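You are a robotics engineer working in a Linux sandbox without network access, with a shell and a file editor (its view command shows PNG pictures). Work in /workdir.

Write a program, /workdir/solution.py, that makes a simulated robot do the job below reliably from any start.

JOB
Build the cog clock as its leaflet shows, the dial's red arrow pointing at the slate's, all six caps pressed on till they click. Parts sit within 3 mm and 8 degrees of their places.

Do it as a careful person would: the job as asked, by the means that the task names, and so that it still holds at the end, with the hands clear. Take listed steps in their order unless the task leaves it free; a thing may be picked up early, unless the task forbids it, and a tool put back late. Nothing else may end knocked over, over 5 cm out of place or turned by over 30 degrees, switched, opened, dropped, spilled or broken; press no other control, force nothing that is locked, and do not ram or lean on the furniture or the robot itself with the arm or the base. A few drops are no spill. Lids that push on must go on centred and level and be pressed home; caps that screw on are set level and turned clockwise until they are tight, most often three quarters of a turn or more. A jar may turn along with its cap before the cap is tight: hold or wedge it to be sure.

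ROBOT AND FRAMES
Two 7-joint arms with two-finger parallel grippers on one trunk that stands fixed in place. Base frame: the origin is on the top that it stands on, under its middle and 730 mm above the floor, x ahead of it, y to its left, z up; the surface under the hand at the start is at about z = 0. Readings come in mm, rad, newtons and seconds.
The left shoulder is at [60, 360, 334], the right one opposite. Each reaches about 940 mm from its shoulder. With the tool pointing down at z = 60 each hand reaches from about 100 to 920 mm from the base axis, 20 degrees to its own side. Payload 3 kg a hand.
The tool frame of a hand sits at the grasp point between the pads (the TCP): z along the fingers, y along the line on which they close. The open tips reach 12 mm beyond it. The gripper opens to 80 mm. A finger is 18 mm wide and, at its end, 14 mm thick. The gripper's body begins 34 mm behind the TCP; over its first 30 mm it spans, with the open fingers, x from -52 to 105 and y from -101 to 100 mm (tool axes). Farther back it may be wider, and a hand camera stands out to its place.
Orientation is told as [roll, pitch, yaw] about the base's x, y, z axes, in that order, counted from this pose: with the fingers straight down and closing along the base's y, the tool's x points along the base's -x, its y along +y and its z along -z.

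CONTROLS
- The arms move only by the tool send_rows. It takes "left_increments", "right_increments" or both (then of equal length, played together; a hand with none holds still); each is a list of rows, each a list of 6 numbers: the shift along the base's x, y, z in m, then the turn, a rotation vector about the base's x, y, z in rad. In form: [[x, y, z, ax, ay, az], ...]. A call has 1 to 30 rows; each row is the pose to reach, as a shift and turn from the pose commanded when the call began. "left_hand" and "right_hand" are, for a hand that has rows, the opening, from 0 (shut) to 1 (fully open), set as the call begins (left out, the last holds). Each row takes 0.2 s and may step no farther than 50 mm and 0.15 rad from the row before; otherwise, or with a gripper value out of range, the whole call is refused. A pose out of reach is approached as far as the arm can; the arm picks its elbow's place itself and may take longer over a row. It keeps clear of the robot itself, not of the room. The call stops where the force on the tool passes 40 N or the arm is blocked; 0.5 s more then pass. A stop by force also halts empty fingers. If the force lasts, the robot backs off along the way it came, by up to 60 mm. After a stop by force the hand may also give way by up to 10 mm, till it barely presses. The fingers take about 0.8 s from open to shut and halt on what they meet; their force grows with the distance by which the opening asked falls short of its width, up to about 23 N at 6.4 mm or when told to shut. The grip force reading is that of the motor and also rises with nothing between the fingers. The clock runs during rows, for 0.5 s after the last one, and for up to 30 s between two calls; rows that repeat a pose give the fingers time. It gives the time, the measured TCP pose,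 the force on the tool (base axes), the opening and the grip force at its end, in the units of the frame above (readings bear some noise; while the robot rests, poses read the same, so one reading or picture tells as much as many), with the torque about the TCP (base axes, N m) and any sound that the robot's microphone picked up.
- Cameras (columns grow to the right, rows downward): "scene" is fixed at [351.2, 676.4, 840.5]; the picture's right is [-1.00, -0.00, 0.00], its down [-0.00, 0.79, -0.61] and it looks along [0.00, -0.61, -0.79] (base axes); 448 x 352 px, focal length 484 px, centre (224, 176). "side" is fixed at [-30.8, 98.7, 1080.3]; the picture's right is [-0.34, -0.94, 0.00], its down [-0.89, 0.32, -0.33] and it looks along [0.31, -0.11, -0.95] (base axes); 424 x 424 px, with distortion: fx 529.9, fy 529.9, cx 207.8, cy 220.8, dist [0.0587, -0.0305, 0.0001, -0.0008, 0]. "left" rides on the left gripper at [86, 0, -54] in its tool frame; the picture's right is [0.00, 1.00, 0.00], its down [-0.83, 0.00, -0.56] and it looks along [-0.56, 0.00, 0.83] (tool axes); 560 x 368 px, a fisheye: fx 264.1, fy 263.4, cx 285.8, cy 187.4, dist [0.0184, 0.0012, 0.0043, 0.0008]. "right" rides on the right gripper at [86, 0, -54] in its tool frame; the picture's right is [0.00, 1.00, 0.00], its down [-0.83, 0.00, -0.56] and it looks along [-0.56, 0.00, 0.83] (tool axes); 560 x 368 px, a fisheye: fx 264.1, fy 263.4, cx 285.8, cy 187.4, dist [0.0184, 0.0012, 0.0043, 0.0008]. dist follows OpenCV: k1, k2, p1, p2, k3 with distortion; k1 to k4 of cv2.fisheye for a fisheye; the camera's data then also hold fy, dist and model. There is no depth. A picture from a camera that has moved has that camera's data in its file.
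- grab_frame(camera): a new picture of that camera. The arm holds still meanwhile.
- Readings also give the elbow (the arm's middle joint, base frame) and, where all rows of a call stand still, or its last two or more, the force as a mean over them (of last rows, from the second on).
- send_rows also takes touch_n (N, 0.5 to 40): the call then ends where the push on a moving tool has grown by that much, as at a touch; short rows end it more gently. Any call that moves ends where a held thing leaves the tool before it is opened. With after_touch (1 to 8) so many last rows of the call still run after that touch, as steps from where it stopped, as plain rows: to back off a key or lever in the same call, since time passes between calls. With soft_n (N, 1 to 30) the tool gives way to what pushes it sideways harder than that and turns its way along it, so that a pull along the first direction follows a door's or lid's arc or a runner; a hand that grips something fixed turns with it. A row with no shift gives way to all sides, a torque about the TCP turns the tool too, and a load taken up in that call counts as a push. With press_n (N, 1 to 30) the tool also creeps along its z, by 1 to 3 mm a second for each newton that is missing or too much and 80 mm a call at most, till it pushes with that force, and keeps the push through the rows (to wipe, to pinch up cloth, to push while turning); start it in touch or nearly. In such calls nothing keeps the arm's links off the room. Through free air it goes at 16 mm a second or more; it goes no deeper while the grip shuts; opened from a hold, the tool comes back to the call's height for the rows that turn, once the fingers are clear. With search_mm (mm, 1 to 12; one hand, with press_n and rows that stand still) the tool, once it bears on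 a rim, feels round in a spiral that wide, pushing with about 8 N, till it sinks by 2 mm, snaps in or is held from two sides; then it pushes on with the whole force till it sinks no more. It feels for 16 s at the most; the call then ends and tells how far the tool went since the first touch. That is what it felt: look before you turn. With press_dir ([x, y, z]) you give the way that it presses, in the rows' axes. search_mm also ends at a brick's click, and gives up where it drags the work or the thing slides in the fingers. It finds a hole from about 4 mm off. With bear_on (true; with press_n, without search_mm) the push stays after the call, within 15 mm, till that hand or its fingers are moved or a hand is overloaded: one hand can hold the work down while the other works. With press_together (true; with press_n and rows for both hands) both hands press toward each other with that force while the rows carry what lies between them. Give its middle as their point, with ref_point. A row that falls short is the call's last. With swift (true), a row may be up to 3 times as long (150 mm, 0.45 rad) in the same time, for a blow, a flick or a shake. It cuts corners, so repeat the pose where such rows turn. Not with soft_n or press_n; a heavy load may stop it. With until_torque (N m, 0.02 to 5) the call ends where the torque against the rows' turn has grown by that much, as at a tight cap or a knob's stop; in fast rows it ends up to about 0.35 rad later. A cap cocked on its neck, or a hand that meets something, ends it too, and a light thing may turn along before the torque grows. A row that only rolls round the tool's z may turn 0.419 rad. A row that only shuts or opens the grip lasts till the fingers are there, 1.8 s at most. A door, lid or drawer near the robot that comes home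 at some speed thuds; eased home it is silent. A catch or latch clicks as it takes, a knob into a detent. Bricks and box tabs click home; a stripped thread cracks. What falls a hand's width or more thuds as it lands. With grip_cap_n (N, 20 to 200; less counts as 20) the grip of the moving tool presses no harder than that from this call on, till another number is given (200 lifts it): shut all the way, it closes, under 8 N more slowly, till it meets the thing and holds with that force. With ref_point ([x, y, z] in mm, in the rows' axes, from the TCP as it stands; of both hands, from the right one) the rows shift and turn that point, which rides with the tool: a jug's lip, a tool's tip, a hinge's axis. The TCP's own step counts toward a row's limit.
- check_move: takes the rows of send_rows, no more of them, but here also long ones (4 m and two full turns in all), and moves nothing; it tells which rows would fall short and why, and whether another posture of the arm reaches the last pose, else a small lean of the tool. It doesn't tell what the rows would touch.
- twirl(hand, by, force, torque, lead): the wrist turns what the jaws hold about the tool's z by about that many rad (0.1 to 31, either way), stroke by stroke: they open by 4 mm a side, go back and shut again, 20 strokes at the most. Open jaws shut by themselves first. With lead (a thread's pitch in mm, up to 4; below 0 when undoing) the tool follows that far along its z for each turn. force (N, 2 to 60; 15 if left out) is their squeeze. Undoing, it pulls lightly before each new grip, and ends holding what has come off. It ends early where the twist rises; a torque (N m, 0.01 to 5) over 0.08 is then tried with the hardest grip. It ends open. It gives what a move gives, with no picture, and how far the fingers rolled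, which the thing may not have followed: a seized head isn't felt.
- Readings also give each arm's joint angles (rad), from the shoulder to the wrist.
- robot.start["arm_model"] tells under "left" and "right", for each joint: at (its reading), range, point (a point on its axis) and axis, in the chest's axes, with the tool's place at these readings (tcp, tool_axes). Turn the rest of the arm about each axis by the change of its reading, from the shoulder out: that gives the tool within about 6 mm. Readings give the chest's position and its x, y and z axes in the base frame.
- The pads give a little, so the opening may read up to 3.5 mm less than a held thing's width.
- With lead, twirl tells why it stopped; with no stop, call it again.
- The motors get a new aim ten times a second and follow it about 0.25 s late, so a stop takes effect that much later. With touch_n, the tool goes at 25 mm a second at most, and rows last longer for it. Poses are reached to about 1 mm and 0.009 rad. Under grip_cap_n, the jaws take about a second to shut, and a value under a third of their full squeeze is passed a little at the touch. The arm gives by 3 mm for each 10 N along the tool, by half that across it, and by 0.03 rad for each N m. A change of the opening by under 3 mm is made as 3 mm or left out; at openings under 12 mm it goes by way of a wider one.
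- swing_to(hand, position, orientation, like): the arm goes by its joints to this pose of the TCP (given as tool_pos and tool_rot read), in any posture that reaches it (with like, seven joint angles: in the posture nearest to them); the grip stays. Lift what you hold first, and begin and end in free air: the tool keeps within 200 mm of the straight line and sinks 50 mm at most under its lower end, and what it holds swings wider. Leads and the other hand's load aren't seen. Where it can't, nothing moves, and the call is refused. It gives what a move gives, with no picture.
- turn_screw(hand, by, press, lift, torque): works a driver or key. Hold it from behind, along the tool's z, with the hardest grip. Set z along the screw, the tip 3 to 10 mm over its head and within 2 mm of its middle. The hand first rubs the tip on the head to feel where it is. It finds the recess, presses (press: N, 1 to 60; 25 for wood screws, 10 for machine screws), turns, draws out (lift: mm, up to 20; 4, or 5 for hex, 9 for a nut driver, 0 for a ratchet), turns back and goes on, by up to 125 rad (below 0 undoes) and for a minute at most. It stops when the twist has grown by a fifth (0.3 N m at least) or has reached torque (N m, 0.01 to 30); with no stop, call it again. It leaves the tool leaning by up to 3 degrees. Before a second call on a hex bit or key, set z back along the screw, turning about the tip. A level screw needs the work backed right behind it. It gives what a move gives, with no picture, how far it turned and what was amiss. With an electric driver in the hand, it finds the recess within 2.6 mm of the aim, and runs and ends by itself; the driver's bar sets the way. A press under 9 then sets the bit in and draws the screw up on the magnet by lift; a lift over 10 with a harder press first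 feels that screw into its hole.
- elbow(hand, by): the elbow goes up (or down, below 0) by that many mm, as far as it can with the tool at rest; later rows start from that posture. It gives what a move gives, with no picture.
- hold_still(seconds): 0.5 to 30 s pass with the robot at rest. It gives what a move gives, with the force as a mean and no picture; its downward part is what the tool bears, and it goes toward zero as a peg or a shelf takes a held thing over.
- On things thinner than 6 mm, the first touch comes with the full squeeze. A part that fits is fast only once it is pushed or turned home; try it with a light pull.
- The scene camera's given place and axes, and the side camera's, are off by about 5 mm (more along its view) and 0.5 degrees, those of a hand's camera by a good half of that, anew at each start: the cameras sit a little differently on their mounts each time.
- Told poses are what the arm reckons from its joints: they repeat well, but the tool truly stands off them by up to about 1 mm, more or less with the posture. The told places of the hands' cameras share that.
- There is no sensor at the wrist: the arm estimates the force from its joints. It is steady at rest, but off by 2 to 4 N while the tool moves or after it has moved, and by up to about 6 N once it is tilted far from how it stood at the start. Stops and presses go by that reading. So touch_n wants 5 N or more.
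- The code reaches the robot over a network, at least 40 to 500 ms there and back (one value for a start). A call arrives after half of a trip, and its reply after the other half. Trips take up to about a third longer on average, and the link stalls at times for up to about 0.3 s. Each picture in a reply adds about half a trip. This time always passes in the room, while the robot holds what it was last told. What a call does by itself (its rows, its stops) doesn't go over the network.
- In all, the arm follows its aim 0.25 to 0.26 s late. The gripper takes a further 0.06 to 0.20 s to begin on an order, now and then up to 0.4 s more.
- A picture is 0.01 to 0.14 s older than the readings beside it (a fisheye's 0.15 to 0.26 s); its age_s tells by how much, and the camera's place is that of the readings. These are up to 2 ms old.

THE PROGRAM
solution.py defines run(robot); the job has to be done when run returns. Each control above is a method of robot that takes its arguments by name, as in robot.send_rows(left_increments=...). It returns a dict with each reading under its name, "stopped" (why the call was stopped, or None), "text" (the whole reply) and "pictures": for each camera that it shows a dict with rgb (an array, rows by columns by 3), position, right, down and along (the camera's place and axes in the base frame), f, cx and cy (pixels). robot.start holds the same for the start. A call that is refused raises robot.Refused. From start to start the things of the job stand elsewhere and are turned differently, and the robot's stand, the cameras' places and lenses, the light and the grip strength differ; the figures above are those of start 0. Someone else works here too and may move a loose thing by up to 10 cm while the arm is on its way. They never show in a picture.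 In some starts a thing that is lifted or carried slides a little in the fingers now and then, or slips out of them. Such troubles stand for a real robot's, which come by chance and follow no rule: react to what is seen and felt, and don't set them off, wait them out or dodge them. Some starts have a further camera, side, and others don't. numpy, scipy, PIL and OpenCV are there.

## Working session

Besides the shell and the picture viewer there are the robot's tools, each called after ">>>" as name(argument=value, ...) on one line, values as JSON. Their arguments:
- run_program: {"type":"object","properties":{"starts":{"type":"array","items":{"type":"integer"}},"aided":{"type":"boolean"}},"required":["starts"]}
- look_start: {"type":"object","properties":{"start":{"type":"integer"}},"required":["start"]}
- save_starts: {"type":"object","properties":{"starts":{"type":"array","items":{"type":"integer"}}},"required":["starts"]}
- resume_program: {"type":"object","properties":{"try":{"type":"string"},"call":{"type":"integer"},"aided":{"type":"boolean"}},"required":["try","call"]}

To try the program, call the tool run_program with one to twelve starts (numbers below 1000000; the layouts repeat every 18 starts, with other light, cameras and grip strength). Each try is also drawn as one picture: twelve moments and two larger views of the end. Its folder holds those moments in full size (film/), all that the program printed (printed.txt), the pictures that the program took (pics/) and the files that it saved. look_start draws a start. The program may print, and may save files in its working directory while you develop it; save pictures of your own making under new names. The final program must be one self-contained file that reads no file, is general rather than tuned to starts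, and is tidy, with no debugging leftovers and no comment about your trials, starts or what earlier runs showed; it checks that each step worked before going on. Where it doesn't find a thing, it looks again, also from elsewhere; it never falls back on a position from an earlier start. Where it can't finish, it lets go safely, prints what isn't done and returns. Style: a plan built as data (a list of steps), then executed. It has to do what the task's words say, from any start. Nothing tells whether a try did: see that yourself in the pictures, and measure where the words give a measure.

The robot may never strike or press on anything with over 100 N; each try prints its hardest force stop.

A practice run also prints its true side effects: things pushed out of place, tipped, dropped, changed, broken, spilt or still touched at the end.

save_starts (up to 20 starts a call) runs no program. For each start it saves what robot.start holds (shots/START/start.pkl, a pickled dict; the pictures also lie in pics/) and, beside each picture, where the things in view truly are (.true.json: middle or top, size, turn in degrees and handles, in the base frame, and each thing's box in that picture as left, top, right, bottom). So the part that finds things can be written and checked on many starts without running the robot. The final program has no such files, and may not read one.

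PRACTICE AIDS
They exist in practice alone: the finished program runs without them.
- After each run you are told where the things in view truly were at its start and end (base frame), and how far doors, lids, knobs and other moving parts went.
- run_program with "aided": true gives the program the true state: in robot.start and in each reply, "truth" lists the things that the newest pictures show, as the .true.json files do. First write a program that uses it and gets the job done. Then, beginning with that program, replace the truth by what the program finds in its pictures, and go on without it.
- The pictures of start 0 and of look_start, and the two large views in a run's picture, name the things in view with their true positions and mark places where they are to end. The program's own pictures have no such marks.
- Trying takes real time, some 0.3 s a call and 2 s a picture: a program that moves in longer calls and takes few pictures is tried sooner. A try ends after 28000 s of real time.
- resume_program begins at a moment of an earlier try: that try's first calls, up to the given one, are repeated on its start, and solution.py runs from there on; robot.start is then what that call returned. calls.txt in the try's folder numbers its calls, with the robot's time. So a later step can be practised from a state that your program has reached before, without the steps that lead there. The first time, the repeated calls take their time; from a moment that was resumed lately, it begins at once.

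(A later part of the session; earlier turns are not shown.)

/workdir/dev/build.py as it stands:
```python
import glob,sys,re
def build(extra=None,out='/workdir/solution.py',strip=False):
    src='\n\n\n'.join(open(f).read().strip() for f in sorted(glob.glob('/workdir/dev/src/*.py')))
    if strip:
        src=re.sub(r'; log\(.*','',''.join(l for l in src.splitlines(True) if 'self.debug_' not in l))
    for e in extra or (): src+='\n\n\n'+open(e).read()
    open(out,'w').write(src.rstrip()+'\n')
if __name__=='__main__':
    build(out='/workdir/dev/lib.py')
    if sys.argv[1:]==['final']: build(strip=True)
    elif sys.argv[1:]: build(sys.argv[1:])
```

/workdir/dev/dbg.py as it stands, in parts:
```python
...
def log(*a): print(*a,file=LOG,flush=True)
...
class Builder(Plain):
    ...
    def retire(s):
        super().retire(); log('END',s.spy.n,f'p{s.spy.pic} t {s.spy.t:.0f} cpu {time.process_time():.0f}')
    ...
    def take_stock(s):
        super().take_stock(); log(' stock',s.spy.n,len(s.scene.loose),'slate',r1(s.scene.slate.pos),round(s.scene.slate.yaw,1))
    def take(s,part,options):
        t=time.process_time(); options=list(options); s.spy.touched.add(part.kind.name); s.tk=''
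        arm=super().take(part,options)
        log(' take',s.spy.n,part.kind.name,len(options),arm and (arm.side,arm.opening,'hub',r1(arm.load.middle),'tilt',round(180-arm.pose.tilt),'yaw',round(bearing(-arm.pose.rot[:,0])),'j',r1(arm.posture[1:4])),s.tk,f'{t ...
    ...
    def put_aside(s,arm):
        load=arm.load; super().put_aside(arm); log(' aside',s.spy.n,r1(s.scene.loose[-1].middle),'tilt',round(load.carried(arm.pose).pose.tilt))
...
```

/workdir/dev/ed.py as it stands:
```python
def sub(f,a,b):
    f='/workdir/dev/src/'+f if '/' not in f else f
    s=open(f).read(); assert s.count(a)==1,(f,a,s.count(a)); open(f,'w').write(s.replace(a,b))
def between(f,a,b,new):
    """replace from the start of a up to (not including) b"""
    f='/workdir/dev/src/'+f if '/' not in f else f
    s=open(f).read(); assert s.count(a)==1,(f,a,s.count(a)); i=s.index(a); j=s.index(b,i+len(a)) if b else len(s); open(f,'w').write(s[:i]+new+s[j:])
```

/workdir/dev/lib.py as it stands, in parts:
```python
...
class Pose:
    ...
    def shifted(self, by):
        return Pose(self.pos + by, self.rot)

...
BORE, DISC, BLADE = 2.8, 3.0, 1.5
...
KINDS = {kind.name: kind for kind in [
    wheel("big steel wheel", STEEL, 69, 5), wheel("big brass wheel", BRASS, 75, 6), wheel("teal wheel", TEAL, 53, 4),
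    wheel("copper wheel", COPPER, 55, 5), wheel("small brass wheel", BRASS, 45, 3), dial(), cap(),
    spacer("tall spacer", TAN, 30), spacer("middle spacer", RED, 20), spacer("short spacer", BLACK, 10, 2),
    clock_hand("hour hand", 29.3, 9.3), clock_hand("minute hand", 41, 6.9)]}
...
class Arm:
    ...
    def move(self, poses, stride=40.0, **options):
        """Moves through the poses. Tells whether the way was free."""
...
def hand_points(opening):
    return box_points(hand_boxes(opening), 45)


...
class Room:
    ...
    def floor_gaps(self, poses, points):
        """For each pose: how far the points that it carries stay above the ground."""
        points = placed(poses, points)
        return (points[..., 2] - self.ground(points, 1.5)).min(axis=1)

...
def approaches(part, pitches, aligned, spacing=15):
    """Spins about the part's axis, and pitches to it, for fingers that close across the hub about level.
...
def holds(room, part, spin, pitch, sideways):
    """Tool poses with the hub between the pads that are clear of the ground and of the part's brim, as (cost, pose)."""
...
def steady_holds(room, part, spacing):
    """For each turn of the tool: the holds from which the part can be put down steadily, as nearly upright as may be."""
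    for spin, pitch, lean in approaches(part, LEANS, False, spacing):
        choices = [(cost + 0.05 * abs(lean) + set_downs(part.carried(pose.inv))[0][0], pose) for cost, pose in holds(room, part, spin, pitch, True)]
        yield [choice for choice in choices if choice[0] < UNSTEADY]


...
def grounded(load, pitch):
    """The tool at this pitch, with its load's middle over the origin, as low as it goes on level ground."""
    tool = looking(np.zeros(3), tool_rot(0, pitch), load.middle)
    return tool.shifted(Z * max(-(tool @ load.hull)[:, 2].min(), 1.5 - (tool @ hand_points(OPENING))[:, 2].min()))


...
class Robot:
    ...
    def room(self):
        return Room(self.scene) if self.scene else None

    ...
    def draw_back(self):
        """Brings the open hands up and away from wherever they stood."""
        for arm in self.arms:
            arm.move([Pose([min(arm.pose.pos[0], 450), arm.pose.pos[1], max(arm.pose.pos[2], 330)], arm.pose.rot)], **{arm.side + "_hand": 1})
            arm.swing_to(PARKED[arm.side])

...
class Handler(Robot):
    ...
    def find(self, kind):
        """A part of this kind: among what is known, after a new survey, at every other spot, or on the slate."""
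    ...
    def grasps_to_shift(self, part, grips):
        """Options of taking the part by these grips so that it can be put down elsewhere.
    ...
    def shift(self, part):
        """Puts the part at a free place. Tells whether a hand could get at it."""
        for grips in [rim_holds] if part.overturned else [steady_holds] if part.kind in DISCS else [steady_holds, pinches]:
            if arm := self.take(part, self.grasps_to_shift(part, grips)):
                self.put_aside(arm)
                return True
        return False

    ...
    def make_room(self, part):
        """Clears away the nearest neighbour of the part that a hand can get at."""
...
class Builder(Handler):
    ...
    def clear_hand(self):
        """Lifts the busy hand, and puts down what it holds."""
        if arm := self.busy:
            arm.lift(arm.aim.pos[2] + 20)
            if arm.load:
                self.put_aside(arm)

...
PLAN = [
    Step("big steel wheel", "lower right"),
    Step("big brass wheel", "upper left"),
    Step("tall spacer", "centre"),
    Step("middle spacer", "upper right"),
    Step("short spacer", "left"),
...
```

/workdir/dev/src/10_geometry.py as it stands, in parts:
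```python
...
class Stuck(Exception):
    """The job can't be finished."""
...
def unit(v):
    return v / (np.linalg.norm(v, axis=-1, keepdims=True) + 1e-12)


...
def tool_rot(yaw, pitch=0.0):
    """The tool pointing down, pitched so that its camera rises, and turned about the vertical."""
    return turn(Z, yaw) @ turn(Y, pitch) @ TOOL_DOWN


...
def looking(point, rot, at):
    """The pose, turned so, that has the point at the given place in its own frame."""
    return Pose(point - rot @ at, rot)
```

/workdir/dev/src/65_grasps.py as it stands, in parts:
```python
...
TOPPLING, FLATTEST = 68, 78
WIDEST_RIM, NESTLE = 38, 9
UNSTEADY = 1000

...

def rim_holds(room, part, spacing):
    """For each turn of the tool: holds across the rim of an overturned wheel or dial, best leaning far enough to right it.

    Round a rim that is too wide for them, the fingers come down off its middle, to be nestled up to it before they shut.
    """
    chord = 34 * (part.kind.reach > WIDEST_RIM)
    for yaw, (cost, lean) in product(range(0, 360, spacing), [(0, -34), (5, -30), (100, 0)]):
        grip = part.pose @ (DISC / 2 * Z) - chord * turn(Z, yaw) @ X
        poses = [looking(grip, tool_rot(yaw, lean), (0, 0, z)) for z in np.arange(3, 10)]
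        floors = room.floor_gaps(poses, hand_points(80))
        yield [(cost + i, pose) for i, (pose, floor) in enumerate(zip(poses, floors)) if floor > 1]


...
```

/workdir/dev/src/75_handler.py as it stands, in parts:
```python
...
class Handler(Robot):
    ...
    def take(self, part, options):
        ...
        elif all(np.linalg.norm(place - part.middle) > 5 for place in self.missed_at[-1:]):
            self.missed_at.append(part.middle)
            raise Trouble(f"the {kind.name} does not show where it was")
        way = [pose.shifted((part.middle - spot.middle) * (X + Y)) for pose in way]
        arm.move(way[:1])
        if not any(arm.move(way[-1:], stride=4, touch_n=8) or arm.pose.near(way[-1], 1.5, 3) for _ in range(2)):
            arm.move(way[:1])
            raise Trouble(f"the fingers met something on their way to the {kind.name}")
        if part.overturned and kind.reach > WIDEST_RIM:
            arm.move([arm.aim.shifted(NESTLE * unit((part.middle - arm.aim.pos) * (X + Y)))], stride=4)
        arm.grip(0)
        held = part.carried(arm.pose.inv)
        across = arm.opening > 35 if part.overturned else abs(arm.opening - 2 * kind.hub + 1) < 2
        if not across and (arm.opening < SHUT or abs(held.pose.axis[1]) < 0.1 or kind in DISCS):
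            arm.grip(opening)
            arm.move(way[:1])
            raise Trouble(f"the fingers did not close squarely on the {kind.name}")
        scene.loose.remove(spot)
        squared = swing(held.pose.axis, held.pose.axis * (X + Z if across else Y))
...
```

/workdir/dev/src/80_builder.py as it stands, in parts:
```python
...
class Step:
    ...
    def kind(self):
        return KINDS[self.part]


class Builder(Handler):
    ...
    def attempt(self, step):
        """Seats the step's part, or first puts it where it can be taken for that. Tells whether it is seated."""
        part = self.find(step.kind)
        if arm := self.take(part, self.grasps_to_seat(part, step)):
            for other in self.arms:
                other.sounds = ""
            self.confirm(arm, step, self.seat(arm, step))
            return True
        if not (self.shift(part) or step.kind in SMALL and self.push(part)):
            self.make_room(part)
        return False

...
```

```bash
cd /workdir && cat > dev/x_flip.py <<'EOF'
def run(robot):
    b=Builder(robot); b.step=PLAN[0]; b.draw_back(); b.take_stock(); sc=b.scene; G=globals(); real=set_downs
    def leaning(room,part,spacing):
        for spin,pitch,lean in approaches(part,(-34,-30),False,spacing):
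            yield [(cost+5*(lean+34),pose) for cost,pose in holds(room,part,spin,pitch,True)]
    for name in ['dial']:
        try:
            part=b.find(KINDS[name]); arm=b.take(part,b.grasps_to_shift(part,leaning))
            if not arm: continue
            G['set_downs']=lambda load:[(0,grounded(load,79).shifted(4*Z))]
            b.put_aside(arm)
        except (Trouble,Stuck) as e: log('TROUBLE flip',e); G['set_downs']=real; b.clear_hand()
        G['set_downs']=real
    for _ in range(4):
        try:
            part=b.find(KINDS['dial'])
            if not part.overturned: break
            if not b.shift(part): b.make_room(part)
        except Trouble as e: log('TROUBLE',e); b.clear_hand()
        except Stuck as e: log('STUCK',e); break
    b.retire()
EOF
python dev/build.py dev/dbg.py dev/x_flip.py
```

```text
(no output)
```

>>> run_program(starts=[17,7], aided=true)

```text
start 17: the program ran to its end; ended at 461 s after 363 calls; force stops 0; side effects: none; picture: runs/036_start17/film.png
truly, at the start (base frame, mm): slate plaque middle [315.0, -50.0, 52.0], turned -90.0 degrees; big brass wheel middle [421.0, 239.0, 18.0], turned 24.0 degrees; copper wheel middle [446.0, 145.0, 18.0], turned -97.0 degrees; short spacer middle [178.0, 112.0, 17.0], turned 108.0 degrees; big steel wheel middle [403.0, -393.0, 18.0], turned -11.0 degrees; teal wheel middle [427.0, -215.0, 18.0], turned 65.0 degrees; short spacer middle [148.0, 243.0, 17.0], turned 157.0 degrees; small brass wheel middle [309.0, 158.0, 18.0], turned 157.0 degrees; middle spacer middle [248.0, 120.0, 22.0], turned -56.0 degrees; tall spacer middle [96.0, 257.0, 15.0], turned -123.0 degrees; clock dial middle [285.0, -342.0, 18.0], turned -90.0 degrees; hour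 hand middle [173.0, -379.0, 17.0], turned 37.0 degrees; minute hand middle [153.0, -52.0, 17.0], turned 122.0 degrees; pearl cap middle [96.0, 77.0, 6.0], turned 122.0 degrees; pearl cap middle [120.0, -222.0, 6.0], turned -175.0 degrees; pearl cap middle [149.0, 190.0, 18.0], turned -31.0 degrees
truly, at the end (base frame, mm): slate plaque middle [315.0, -50.0, 52.0], turned -90.0 degrees; big brass wheel middle [421.0, 239.0, 18.0], turned 23.0 degrees; copper wheel middle [446.0, 145.0, 18.0], turned -97.0 degrees; short spacer middle [178.0, 112.0, 17.0], turned 108.0 degrees; big steel wheel middle [403.0, -393.0, 18.0], turned -11.0 degrees; teal wheel middle [427.0, -215.0, 18.0], turned 65.0 degrees; short spacer middle [148.0, 243.0, 17.0], turned 157.0 degrees; small brass wheel middle [309.0, 158.0, 18.0], turned 157.0 degrees; middle spacer middle [248.0, 120.0, 22.0], turned -56.0 degrees; tall spacer middle [96.0, 257.0, 15.0], turned -123.0 degrees; clock dial middle [246.0, -546.0, 6.0], turned -153.0 degrees; hour hand middle [173.0, -379.0, 17.0], turned 37.0 degrees; minute hand middle [153.0, -52.0, 17.0], turned 122.0 degrees; pearl cap middle [96.0, 77.0, 6.0], turned 122.0 degrees; pearl cap middle [120.0, -222.0, 6.0], turned -175.0 degrees; pearl cap middle [149.0, 190.0, 18.0], turned -31.0 degrees

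start 7: the program ran to its end; ended at 431 s after 316 calls; force stops 0; side effects: none; picture: runs/036_start7/film.png
truly, at the start (base frame, mm): slate plaque middle [357.0, -22.0, 52.0], turned -91.0 degrees; big brass wheel middle [447.0, 286.0, 18.0], turned -91.0 degrees; copper wheel middle [454.0, 201.0, 18.0], turned 1.0 degrees; short spacer middle [197.0, 111.0, 17.0], turned -155.0 degrees; big steel wheel middle [543.0, -353.0, 6.0], turned -142.0 degrees; teal wheel middle [406.0, -221.0, 18.0], turned -54.0 degrees; short spacer middle [246.0, 114.0, 17.0], turned 174.0 degrees; small brass wheel middle [355.0, 196.0, 18.0], turned 172.0 degrees; middle spacer middle [271.0, 232.0, 22.0], turned 128.0 degrees; tall spacer middle [324.0, 373.0, 8.0], turned -12.0 degrees; clock dial middle [322.0, -314.0, 18.0], turned -91.0 degrees; hour hand middle [238.0, -312.0, 17.0], turned 123.0 degrees; minute hand middle [237.0, 22.0, 17.0], turned 136.0 degrees; pearl cap middle [160.0, 255.0, 6.0], turned 13.0 degrees; pearl cap middle [183.0, -157.0, 18.0], turned 57.0 degrees; pearl cap middle [217.0, 214.0, 18.0], turned 84.0 degrees
truly, at the end (base frame, mm): slate plaque middle [357.0, -22.0, 52.0], turned -91.0 degrees; big brass wheel middle [447.0, 286.0, 18.0], turned -91.0 degrees; copper wheel middle [454.0, 201.0, 18.0], turned 1.0 degrees; short spacer middle [197.0, 111.0, 17.0], turned -155.0 degrees; big steel wheel middle [543.0, -353.0, 6.0], turned -142.0 degrees; teal wheel middle [406.0, -221.0, 18.0], turned -54.0 degrees; short spacer middle [246.0, 114.0, 17.0], turned 174.0 degrees; small brass wheel middle [355.0, 196.0, 18.0], turned 172.0 degrees; middle spacer middle [271.0, 232.0, 22.0], turned 128.0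 degrees; tall spacer middle [324.0, 373.0, 8.0], turned -12.0 degrees; clock dial middle [312.0, -530.0, 6.0], turned 94.0 degrees; hour hand middle [238.0, -312.0, 17.0], turned 123.0 degrees; minute hand middle [237.0, 22.0, 17.0], turned 136.0 degrees; pearl cap middle [160.0, 255.0, 6.0], turned 13.0 degrees; pearl cap middle [183.0, -157.0, 18.0], turned 57.0 degrees; pearl cap middle [217.0, 214.0, 18.0], turned 84.0 degrees
```

```bash
cd /workdir && for s in 17 7; do cut -c1-190 runs/036_start$s/log.txt; done
```

```text
 stock 36 18 slate [315.9, -51.2, 24.0] -90.0
 examine 49 p11 [286.1, -343.5, 17.0] 10 -> ('dial', [285.6, -342.8, 19.0], 'e[0.6, -0.8, 1.0] tilt 0/0 ey -0.1') 2s
 take 61 dial 48 ('right', 14.9, 'hub', [7.8, 0.0, 11.7], 'tilt', 34, 'yaw', -179, 'j', [0.1, 0.0, 2.8]) p12 sh0.63 d[0.7, -0.4] 1s
 aside 69 [342.5, -543.8, 39.3] tilt 113
 examine 80 p14 [342.5, -543.8, 39.3] 30 -> ('dial', [329.8, -522.2, 6.0], 'e[0.8, -1.2, 0.0] tilt 180/180 ey 128.0') 2s
TROUBLE the fingers did not close squarely on the dial
 examine 105 p17 [329.8, -522.2, 6.0] 10 -> None 2s
 stock 160 18 slate [315.8, -51.2, 24.0] -90.0
 examine 173 p28 [300.1, -535.5, 5.0] 10 -> ('dial', [301.9, -529.7, 6.0], 'e[0.9, -0.7, 0.0] tilt 180/180 ey 99.1') 2s
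TROUBLE the fingers did not close squarely on the dial
 examine 202 p31 [301.9, -529.7, 6.0] 10 -> None 1s
 stock 258 18 slate [315.9, -51.2, 24.0] -89.9
 examine 267 p42 [270.1, -543.5, 5.0] 10 -> ('dial', [273.9, -538.0, 6.0], 'e[0.9, -0.0, 0.0] tilt 180/180 ey 31.7') 1s
TROUBLE the fingers did not close squarely on the dial
 examine 292 p45 [273.9, -538.0, 6.0] 10 -> None 1s
 stock 348 18 slate [315.8, -51.2, 24.0] -90.0
 examine 357 p56 [242.1, -553.5, 5.0] 10 -> ('dial', [246.9, -546.3, 6.0], 'e[0.9, -0.3, 0.0] tilt 180/180 ey -15.1') 1s
 take 357 dial 66 None  0s
STUCK no hand can get at the dial
END 363 p56 t 461 cpu 35
 stock 36 19 slate [355.9, -22.4, 24.0] -90.7
 examine 45 p11 [323.9, -314.7, 17.0] 10 -> ('dial', [323.0, -314.1, 18.0], 'e[1.0, -0.1, 0.0] tilt 0/0 ey -0.1') 1s
 take 57 dial 48 ('right', 15.0, 'hub', [7.2, 0.0, 11.4], 'tilt', 34, 'yaw', 149, 'j', [0.2, 0.0, 2.8]) p12 sh0.60 d[-0.9, 0.6] 1s
 aside 64 [344.0, -493.1, 39.3] tilt 113
 examine 75 p14 [344.0, -493.1, 39.3] 30 -> ('dial', [372.4, -490.1, 6.0], 'e[0.4, -1.1, 0.0] tilt 180/180 ey -74.8') 2s
TROUBLE the fingers did not close squarely on the dial
 examine 100 p17 [372.4, -490.1, 6.0] 10 -> None 1s
 stock 155 19 slate [355.9, -22.4, 24.0] -90.7
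 examine 168 p28 [342.1, -504.9, 5.0] 10 -> ('dial', [342.1, -498.3, 6.0], 'e[1.1, -0.3, 0.0] tilt 180/180 ey -81.8') 2s
TROUBLE the fingers did not close squarely on the dial
 examine 193 p31 [342.1, -498.3, 6.0] 10 -> None 1s
 stock 248 19 slate [356.0, -22.3, 24.0] -90.7
 examine 257 p42 [313.9, -518.6, 5.0] 10 -> ('dial', [315.5, -513.9, 6.0], 'e[0.5, -0.9, 0.0] tilt 180/180 ey -83.7') 1s
TROUBLE the fingers did not close squarely on the dial
  ELBOW left 182 [390.7, 68.0, 159.6] [-1.0, 0.5, 1.5, 2.8, -0.3, 0.1, -0.9]
 examine 297 p45 [315.5, -513.9, 6.0] 10 -> ('dial', [315.2, -526.0, 6.0], 'e[1.2, -1.0, 0.0] tilt 180/180 ey -159.1') 1s
  # 307 send_rows {} [326.4, -505.0, 38.4] F [3.6, 0.4, -0.4] w 58.4 the held thing left the tool 
 take 307 dial 67 ('right', 58.4, 'hub', [-25.1, 0.0, 6.9], 'tilt', 0, 'yaw', -120, 'j', [0.2, 0.0, 3.0]) p46 sh0.64 d[-1.4, -0.4] 0s
TROUBLE the dial slipped out of the fingers
END 316 p46 t 430 cpu 29
```

```bash
cd /workdir && cat > /tmp/e.py <<'EOF'
from ed import *
sub('75_handler.py','''        if part.overturned and kind.reach > WIDEST_RIM:
            arm.move([arm.aim.shifted(NESTLE * unit((part.middle - arm.aim.pos) * (X + Y)))], stride=4)
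''','')
between('65_grasps.py','def rim_holds(','        floors = room.floor_gaps(poses, hand_points(80))','''def rim_holds(room, part, spacing):
    """For each turn of the tool: holds across the rim of an overturned wheel, best leaning far enough to right it."""
    for yaw, (cost, lean) in product(range(0, 360, spacing), [(0, -34), (5, -30), (100, 0)]):
        poses = [looking(part.pose @ (DISC / 2 * Z), tool_rot(yaw, lean), (0, 0, z)) for z in np.arange(3, 10)]
''')
sub('65_grasps.py','WIDEST_RIM, NESTLE = 38, 9\n','')
sub('80_builder.py','''        part = self.find(step.kind)
        if arm :=''','''        part = self.find(step.kind)
        if part.overturned and 2 * part.kind.reach > 80:
            raise Stuck(f"the {step.part} lies on its face, and is too wide for the fingers")
        if arm :=''')
EOF
PYTHONPATH=/workdir/dev python /tmp/e.py; python dev/build.py dev/dbg.py; cat dev/src/10_geometry.py dev/src/20_shapes.py; sed -n 150,300p dev/src/30_vision.py; cat dev/build.py
```

```text
from contextlib import suppress
from dataclasses import dataclass, replace
from functools import cache, cached_property, partial
from itertools import chain, compress, islice, product

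import cv2
import numpy as np
from scipy.spatial.distance import cdist
from scipy.spatial.transform import Rotation
from scipy.stats import siegelslopes


class Stuck(Exception):
    """The job can't be finished."""


class Trouble(Exception):
    """A step did not go as planned, and may be tried again."""


class Slip(Trouble):
    """A part left the fingers unbidden."""

    def __init__(self, part):
        super().__init__(f"the {part.kind.name} slipped out of the fingers")
        self.part = part


# ---------------------------------------------------------------- geometry

X, Y, Z = np.eye(3)
TOOL_DOWN = np.diag([-1.0, 1.0, -1.0])


def unit(v):
    return v / (np.linalg.norm(v, axis=-1, keepdims=True) + 1e-12)


def turn(axis, degrees):
    return Rotation.from_rotvec(np.radians(degrees) * unit(np.asarray(axis, float))).as_matrix()


def rotvec(rot):
    return Rotation.from_matrix(rot).as_rotvec()


def angle(u, v):
    return np.degrees(np.arccos(np.clip(unit(u) @ unit(v), -1, 1)))


def wrap(degrees, period=360):
    return (degrees + period / 2) % period - period / 2


def bearing(v):
    return np.degrees(np.arctan2(v[1], v[0]))


def swing(u, v):
    """The least rotation that takes direction u to direction v."""
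    normal = np.cross(u, v)
    return turn(normal if np.linalg.norm(normal) > 1e-9 else X, angle(u, v))


def tool_rot(yaw, pitch=0.0):
    """The tool pointing down, pitched so that its camera rises, and turned about the vertical."""
    return turn(Z, yaw) @ turn(Y, pitch) @ TOOL_DOWN


def circle(radius, sides=24):
    t = np.arange(sides) * 2 * np.pi / sides
    return radius * np.c_[np.cos(t), np.sin(t)]


class Pose:
    """A rigid transform: position in mm and rotation matrix."""

    def __init__(self, pos=(0, 0, 0), rot=np.eye(3)):
        self.pos, self.rot = np.array(pos, float), np.array(rot, float)

    def __matmul__(self, other):
        if isinstance(other, Pose):
            return Pose(self @ other.pos, self.rot @ other.rot)
        return np.asarray(other, float) @ self.rot.T + self.pos

    @property
    def inv(self):
        return Pose(-self.rot.T @ self.pos, self.rot.T)

    @property
    def axis(self):
        return self.rot[:, 2]

    @property
    def tilt(self):
        return angle(self.axis, Z)

    @property
    def yaw(self):
        return bearing((swing(self.axis, Z) @ self.rot)[:, 0])

    def shifted(self, by):
        return Pose(self.pos + by, self.rot)

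    def turned(self, rot, about=None):
        about = self.pos if about is None else about
        return Pose(about + rot @ (self.pos - about), rot @ self.rot)

    def level(self):
        return self.turned(swing(self.axis, Z))

    def toward(self, other, share):
        rot = Rotation.from_rotvec(share * rotvec(other.rot @ self.rot.T)).as_matrix()
        return Pose(self.pos + share * (other.pos - self.pos), rot @ self.rot)

    def gap(self, other):
        """Distance in mm and angle in degrees to another pose."""
        return np.linalg.norm(other.pos - self.pos), np.degrees(np.linalg.norm(rotvec(other.rot @ self.rot.T)))

    def near(self, other, distance, degrees):
        return bool(np.all(np.less(self.gap(other), (distance, degrees))))


def looking(point, rot, at):
    """The pose, turned so, that has the point at the given place in its own frame."""
    return Pose(point - rot @ at, rot)


# ---------------------------------------------------------------- shapes


class Solid:
    """A convex solid, as the planes that bound it."""

    def __init__(self, normals, points):
        self.normals = np.array(normals, float)
        self.offsets = np.einsum("ij,ij->i", self.normals, np.array(points, float))

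    @classmethod
    def box(cls, low, high):
        return cls([-X, -Y, -Z, X, Y, Z], [low] * 3 + [high] * 3)

    def distance(self, points):
        return (points @ self.normals.T - self.offsets).max(axis=-1)

    def hides(self, points, eye, shrink=0.15):
        """Which of the points the solid hides from the eye."""
        start = points @ self.normals.T - self.offsets + shrink
        rate = self.normals @ eye - self.offsets + shrink - start
        crossing = -start / np.where(np.abs(rate) < 1e-9, 1e-9, rate)
        enter = np.where(rate < 0, crossing, 0).max(axis=1)
        leave = np.where(rate < 0, 1, crossing).min(axis=1)
        return np.maximum(enter, 0) < np.minimum(leave, 1)


class Shape:
    """A rigid thing as short pieces of edge, each between two faces, and as convex solids."""

    SMOOTH, CREASE, PAINT, LIGHT_LINE, DARK_LINE = range(5)

    def __init__(self, spacing=2.0):
        self.spacing = spacing
        self.solids = []
        self.points, self.along, self.face_a, self.face_b = (np.zeros((0, 3)) for _ in range(4))
        self.style = np.zeros(0, int)

    def edge(self, start, end, face_a, face_b, style):
        """For paint, face_a is the surface's normal and face_b points to the darker side."""
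        start, end = np.array(start, float), np.array(end, float)
        n = max(1, round(np.linalg.norm(end - start) / self.spacing))
        step = (end - start) / n
        self.points = np.vstack([self.points, start + np.outer(np.arange(n) + 0.5, step)])
        self.along = np.vstack([self.along, np.tile(step, (n, 1))])
        self.face_a = np.vstack([self.face_a, np.tile(face_a, (n, 1))])
        self.face_b = np.vstack([self.face_b, np.tile(face_b, (n, 1))])
        self.style = np.r_[self.style, [style] * n]

    def stack(self, outline, layers, convex=True):
        """A body swept from an anticlockwise outline through layers of (scale, height)."""
        rings = np.array([np.c_[np.array(outline) * scale, [z] * len(outline)] for scale, z in layers])
        ahead = np.roll(rings, -1, axis=1)
        sides = unit(np.cross(ahead[:-1] - rings[:-1], rings[1:] - rings[:-1]))
        faces = np.concatenate([[[-Z] * len(outline)], sides, [[Z] * len(outline)]])

        def add(start, end, face_a, face_b):
            self.edge(start, end, face_a, face_b, self.CREASE if angle(face_a, face_b) > 50 else self.SMOOTH)

        for k, i in product(range(len(rings)), range(len(outline))):
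            add(rings[k, i], ahead[k, i], faces[k, i], faces[k + 1, i])
            if k < len(sides):
                add(rings[k, i], rings[k + 1, i], sides[k, i - 1], sides[k, i])
        if convex:
            self.solids.append(Solid([-Z, Z, *sides.reshape(-1, 3)], [rings[0, 0], rings[-1, 0], *rings[:-1].reshape(-1, 3)]))
        return self

    def prism(self, outline, low, high, convex=True):
        return self.stack(outline, [(1, low), (1, high)], convex)

    def paint(self, outline, z, normal=Z, style=PAINT):
        """A drawn line on a flat face, or the border of a patch or hole that is dark on the outline's left."""
        ring = np.c_[outline, [z] * len(outline)]
        for start, end in zip(ring, np.roll(ring, -1, axis=0)):
            self.edge(start, end, normal, unit(np.cross(Z, end - start)), style)
        return self


        strength[self.paint[:, None] & (over[..., 0] > 0)] = 0
        for style, sign in (Shape.LIGHT_LINE, 1), (Shape.DARK_LINE, -1):
            rows = self.style == style
            if rows.any():
                flanks = [sum(sample(slope, (places + 1.5 * side * normal)[rows], kind)[..., 0] * normal[rows, :, i]
                              for i, slope in enumerate(self.view.slopes)) * -side * sign for side in (-1, 1)]
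                strength[rows] = np.sqrt(np.maximum(flanks, 0).prod(axis=0))
        belief = strength ** 2 / (strength ** 2 + 0.04 ** 2)
        if self.colour:
            own = 0.15 + 0.85 * self.colour.likeness(sample(self.view.tint, places - 1.5 * normal))
            if self.colour.dark:
                own = own * np.where(over[..., 0] > 0, 1, 0.3)
            belief[self.outline] *= own[self.outline]
        return strength, belief

    def matches(self, reach):
        """For each piece of edge: how many pixels off its best match within the reach lies, and the trust in that match."""
        offsets = np.arange(-reach, reach + 0.01, self.STEP)
        s, belief = self.evidence(offsets[:, None] * self.normal)
        peak = (s[:, 1:-1] >= s[:, :-2]) & (s[:, 1:-1] > s[:, 2:])
        merit = peak * belief[:, 1:-1] * np.exp(-0.5 * (offsets[1:-1] / (0.6 * reach)) ** 2)
        rows, best = np.arange(self.count), (merit * s[:, 1:-1] ** 0.3).argmax(axis=1) + 1
        before, top, after = s[rows, best - 1], s[rows, best], s[rows, best + 1]
        fine = np.clip(0.5 * (after - before) / (2 * top - before - after + 1e-9), -0.5, 0.5)
        return offsets[best] + self.STEP * fine, belief[rows, best] * (merit.max(axis=1) > 0)

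    def net(self, match, doubt):
        """The length of edge found, less a toll on the length sought that the doubt adds to."""
        weight, toll = self.length * np.where(self.firm, 1, 0.6), np.where(self.firm, 0.4, 0.25) + doubt
        return weight @ match - weight @ toll


def freedom(shifts=(), turns=()):
    """The ways in which a fit may move a pose: each vector's length is the likely shift in mm or turn in degrees."""
    return np.transpose([np.r_[v, 0, 0, 0] for v in shifts] + [np.r_[0, 0, 0, np.radians(v)] for v in turns])


FREE = freedom(5 * np.eye(3), 15 * np.eye(3))
FLAT = freedom([5 * X, 5 * Y], [30 * Z])


class Fit:
    """A shape that is moved, within its freedom, till its edges lie on edges in the views.

    Each view may stand off its told place by the play. Net tells how well the views bear the pose out,
    and share is the part of the outline that was found.
    """

    def __init__(self, shape, pose, views, ways=FREE, blockers=(), colour=None, play=0.0, doubt=0.0):
        self.shape, self.pose, self.views, self.ways = shape, pose, views, ways
        self.blockers, self.colour, self.play, self.doubt = blockers, colour, play, doubt
        self.moved = np.zeros(ways.shape[1] + 3 * len(views))
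        self.net = self.share = 0.0

    def traces(self):
        nudges = self.play * self.moved[self.ways.shape[1]:].reshape(-1, 3)
        traces = [Trace(self.shape, self.pose.shifted(nudge), view, self.blockers, self.colour) for view, nudge in zip(self.views, nudges)]
        return {i: trace for i, trace in enumerate(traces) if trace.count}

    def seek(self, radius):
        """Slides the shape level, by up to the radius in mm, to where the views show most of its edges."""
        steps = np.arange(-radius, radius + 1.0)
        shifts = np.array([(x, y, 0) for x, y in product(steps, steps)])
        score = np.zeros((len(steps), len(steps)), np.float32)
        for trace in self.traces().values():
            middle = trace.points.mean(axis=0)
            _, belief = trace.evidence(trace.view.project(middle + shifts) - trace.view.project(middle), cv2.INTER_LINEAR)
            own = np.float32(trace.net(belief, self.doubt)).reshape(score.shape)
            score += 0.3 * own + 0.7 * cv2.dilate(own, None)
        self.pose, self.net = self.pose.shifted(shifts[score.argmax()]), score.max()
        return self

    def refine(self, *reaches):
        """One round for each reach, the distance in pixels within which edges are sought."""
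        for reach in reaches:
            traces, pivot = self.traces(), self.pose @ self.shape.points.mean(axis=0)
            if not traces:
                break
            slope = np.vstack([t.scale[:, None] * np.c_[np.c_[t.across, np.cross(t.points - pivot, t.across)] @ self.ways,
                               np.kron(np.eye(len(self.views))[i], self.play * t.across)] for i, t in traces.items()])
            offset, trust = np.hstack([trace.matches(reach) for trace in traces.values()])
            trust = trust * np.hstack([t.length * np.where(t.firm, 1, 0.4) for t in traces.values()]) / 8
            step = np.zeros_like(self.moved)
            for width in (reach, reach / 2, reach / 4):
                weight = trust / (1 + ((offset - slope @ step) / width) ** 2)
                step = np.linalg.solve(np.eye(len(step)) + slope.T @ (slope * weight[:, None]), slope.T @ (weight * offset) - self.moved)
            self.moved = self.moved + step
            change = self.ways @ step[:self.ways.shape[1]]
            self.pose = self.pose.turned(Rotation.from_rotvec(change[3:]).as_matrix(), pivot).shifted(change[:3])
        return self

    def judge(self, slack=0.8):
        net = found = sought = 0.0
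        for trace in self.traces().values():
            offset, trust = trace.matches(max(2.5, 2 * slack))
            match = trust * np.exp(-0.5 * (offset / slack) ** 2)
            net += trace.net(match, self.doubt)
            found += trace.length[trace.firm] @ match[trace.firm]
            sought += trace.length[trace.firm].sum()
        self.net, self.share = net, found / (sought + 5)
        return self


def best(fits, count):
    return sorted(fits, key=lambda fit: -fit.net)[:count]


def best_fit(fits, *reaches):
    return best((fit.refine(*reaches).judge() for fit in fits), 1)[0]


def pad_shape(opening):
    """The edges of the dark finger pads that stand out in the hand's own pictures."""
    shape = Shape(1.0)
    for side in (-1, 1):
        tip, heel, far = (PAD_CORNERS + Y * opening / 2) * [1, side, 1]
        inward = -side * Y
        shape.edge(heel + Z, tip - Z, X, inward, Shape.PAINT)
        shape.edge(heel + 1.3 * inward - X, far + X, -Z, inward, Shape.PAINT)
        shape.edge(tip + inward, tip + 6 * inward, X, -Z, Shape.PAINT)
        shape.edge(far + inward, far + 5 * inward, -Z, X, Shape.PAINT)
    return shape


def find_mount(picture, opening):
    """Where the camera truly sits on its hand, judged by where it sees the finger pads."""
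    view, pads = View(picture, opening), pad_shape(opening)
    view.blockers = []
    guesses = [view.tool @ Pose(CAMERA_MOUNT.rot @ offset) for offset in product((-4, 0, 4), (-4, 0, 4), (-4, 4))]
    fit = best_fit([Fit(pads, guess, [view], freedom(20 * np.eye(3))) for guess in guesses], 8, 6, 4, 3, 2, 2)
    return CAMERA_MOUNT.shifted(-(view.tool.inv @ fit.pose).pos)


def commonest_tint(tints):
    """The densest cluster among the redder half of these tints."""
    centre = np.median(tints[tints[:, 0] > np.median(tints[:, 0])], axis=0)
    for _ in range(5):
        centre = tints[np.linalg.norm(tints - centre, axis=1) < 0.05].mean(axis=0)
    return centre


import glob,sys,re
def build(extra=None,out='/workdir/solution.py',strip=False):
    src='\n\n\n'.join(open(f).read().strip() for f in sorted(glob.glob('/workdir/dev/src/*.py')))
    if strip:
        src=re.sub(r'; log\(.*','',''.join(l for l in src.splitlines(True) if 'self.debug_' not in l))
    for e in extra or (): src+='\n\n\n'+open(e).read()
    open(out,'w').write(src.rstrip()+'\n')
if __name__=='__main__':
    build(out='/workdir/dev/lib.py')
    if sys.argv[1:]==['final']: build(strip=True)
    elif sys.argv[1:]: build(sys.argv[1:])
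```

```bash
cd /workdir && python dev/build.py final && (python -m pyflakes solution.py || true); awk 'length>135{print FILENAME": "FNR": "length}' dev/src/*.py | wc -l;  awk 'length>130' solution.py | wc -l; awk 'length>120' solution.py | wc -l; wc solution.py; grep -n " $" solution.py | head; python - <<'EOF'
import ast,re
s=open('/workdir/solution.py').read(); t=ast.parse(s)
names=[n.name for n in ast.walk(t) if isinstance(n,(ast.FunctionDef,ast.ClassDef))]+[x.id for n in t.body if isinstance(n,ast.Assign) for tg in n.targets for x in ast.walk(tg) if isinstance(x,ast.Name)]+[a.name for n in t.body if isinstance(n,ast.ImportFrom) for a in n.names]
for n in names:
    if not n.startswith('__') and len(re.findall(r'\b'+n+r'\b',s))<2: print('unused',n)
print('level',re.findall(r'.*\.level\(.*',s),re.findall(r'.*\.rays\(.*',s))
EOF
awk 'length>130{print FNR": "$0}' solution.py
```

```text
19
39
102
  2078  12790 104931 solution.py
1130:    leaning = [(settled(body, lean @ rot, middle, lambda _: level), FREE, 0.05) 
level [] ['        rays = self.rays(pixels)']
338:     shape = Shape(3.0).paint(rounded((111.1, 78.15), 9), 0, style=Shape.LIGHT_LINE).paint([(-8.5, 62.3), (0, 77.5), (8.5, 62.3)], 0)
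362:     pieces = [([-9, 0, -6], [9, 14, 12]), ([-9, 5, -14], [9, 21, -6]), ([-10, 9, -22], [10, 26, -14]), ([-10.5, 3, -34], [10.5, 26.5, -22])]
447:         return self.tint[::4, ::4][self.unhidden()[::4, ::4] & (np.abs(ground[..., 0] - 340) < 170) & (np.abs(ground[..., 1]) < 380)]
554:         traces = [Trace(self.shape, self.pose.shifted(nudge), view, self.blockers, self.colour) for view, nudge in zip(self.views, nudges)]
583:                 step = np.linalg.solve(np.eye(len(step)) + slope.T @ (slope * weight[:, None]), slope.T @ (weight * offset) - self.moved)
816:                 reply = self.robot.swing_to(hand=self.side, position=pose.pos.tolist(), orientation=lean.tolist(), like=like.tolist())
842:     Shape().prism(circle(52, 12), 0, 60).solids[0], Solid.box([-130, -34, 60], [78, 34, 145]), Solid.box([-28, -28, 60], [28, 28, 600])]]
874:     return sum(np.atleast_3d(values) * weight[..., None] for values, weight in layers) / (sum(weight for _, weight in layers)[..., None] + 1e-20)
1010:         covered = largest((table[(behind > 75) & (behind < 120)].mean(axis=0) < 0.2)[None] & (np.abs(grid.ys) < self.board_half[1] + 60))[0]
1045:         image = np.float32(blend([(np.where((c[..., 1] > 0.05) & (c[..., 0] < -0.1), 1, -1), weight) for c, weight in layers])[..., 0])
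1053:         pose = max(poses, key=lambda pose: arrow_redness(pose, views) + (self.slate is not None and pose.near(self.slate, 300, 90)))
1082:         contrast = blend([(standing_out(colours, free & (weight > 0), round(8 / grid.cell)), weight) for colours, weight in layers])
1090:                 likeness = [kind.colour.likeness(tint[core]).mean() * (kind.colour is not (BLACK if bright else PEARL)) for kind in SMALL]
1128:     flat = [(settled(body, rot, middle, lambda _: level), FLAT, 0.02 * (rot[2, 2] < 0.9)) for level in levels for rot in resting_turns(kind)]
1132:     fits = [part_fit(body, pose, views, ways, scene.blockers(), doubt=doubt).seek(spot.spread) for pose, ways, doubt in flat + leaning]
1139:     poses = [fit.pose.turned(fit.pose.rot @ turn(Z, yaw) @ flip @ fit.pose.rot.T, fit.pose @ kind.core) for yaw in range(0, 360, 6) for flip in flips]
1141:     return [part_fit(kind, spun.pose, fit.views, fit.ways, fit.blockers, doubt=fit.doubt).refine(5, 4, 3, 2).judge() for spun in fits]
1155:         fits += [part_fit(kind, fit.pose, views, FREE, fit.blockers, doubt=0.05).refine(5, 4, 3, 3, 2, 2).judge() for fit in best(fits, 3)]
1210:     return pose @ np.vstack([np.linspace(a, b, int(np.linalg.norm(b - a) / 6)) for a, b in zip(corners, np.roll(corners, 1, axis=0))])
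1236:         """For each pose: how far the hand and the balls of the arm stay from the walls and the leaflet; fingers may come nearer."""
1253:         gaps = [self.floor_gaps(poses, hand_points(opening)).min()] + [self.thing_gap(pose, hand_boxes(opening, 4)) for pose in poses]
1285:     shoulder = np.linalg.norm(np.maximum(np.abs(points - arm.linkage.points[0] * [1, -1, 1]) - 70 * Y, 0), axis=2) - 58 - radii - 14
1287:     berth = np.hypot(hand[..., 0] - 60, np.abs(hand[..., 1]) - 360) - np.interp(hand[..., 2], (10, 45, 150, 200), (88, 101, 101, 90))
1312:             + np.interp(body, (-8, 4, 20), (100, 16, 0)) + np.interp(postures[:, 0], (1.5, 1.7), (0, 100)) + np.maximum(30 - walls, 0))
1328:     for start, via, finish in (arm.aim, [arm.posture, end], goal), (leave, [first, last], enter), (leave, [first, middle, last], enter):
1387:             places.append((2 * max(0, 7 - length) + 0.5 * abs(x) + 0.2 * np.linalg.norm(line[covered].mean(axis=0)), np.array([x, 0, z])))
1417:         choices = [(cost + 0.05 * abs(lean) + set_downs(part.carried(pose.inv))[0][0], pose) for cost, pose in holds(room, part, spin, pitch, True)]
1539:         if (direct or arm.swing_to(GATES[arm.side], tries=25)) and arm.swing_to(down[0], top, tries=3) and arm.reaches([*down, *then]):
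1572:             arm.move([Pose([min(arm.pose.pos[0], 450), arm.pose.pos[1], max(arm.pose.pos[2], 330)], arm.pose.rot)], **{arm.side + "_hand": 1})
1591:         sound = ((arm, poses) for arm, poses in plans if poses and np.isfinite(strain(arm, room, [*poses, poses[-1].shifted(25 * Z)])).all())
1615:         for yaw, pitch, (cost, at) in product(range(0, 360, 20), (0, 25, 48), [(0, (10, 0, 62)), (8, (60, 0, 80)), (20, (40, 0, 135))]):
1619:             hidden = sum(solid.hides(frame.inv @ (point + np.c_[circle(9, 6), [-3] * 6]), frame.inv @ eye).mean() for solid, frame in blockers[:10])
1668:             for thing in sorted(self.scene.loose, key=lambda t: (isinstance(t, Spot), np.linalg.norm(t.middle - near) - 1000 * t.weight)):
1705:         fit = part_fit(kind, part.pose, [arm.look()], freedom([3 * X, 3 * Y], [2 * Z]), scene.blockers(), play=0).seek(4).refine(3, 2, 2).judge()
1867:         firm = part_fit(kind, pose, [view], freedom([2 * x, 0.5 * y, 0.4 * z], [0.5 * y, *spin]), play=0).refine(5, 4, 3, 2, 2).judge()
1880:         rough = best_fit([Fit(SLATE, scene.slate.turned(turn(Z, yaw)), [view], FLAT, blockers).seek(8) for yaw in (-2, 0, 2)], 6, 4, 3)
1881:         fit = Fit(SLATE, rough.pose, [view], freedom([3 * X, 3 * Y, Z], [0.4 * X, 0.4 * Y, Z]), blockers).refine(4, 3, 2, 2).judge()
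1896:             above, end = (pose.shifted(error) for pose in min(self.seatings(step, arm.load), key=lambda way: arm.aim.gap(way[0])[1]))
1952:         straight, *turned = ([part_fit(kind, seen.turned(turn(Z, yaw)).shifted(height * Z), [view], ways, scene.blockers(), play=0)
python3.13: No module named pyflakes
```

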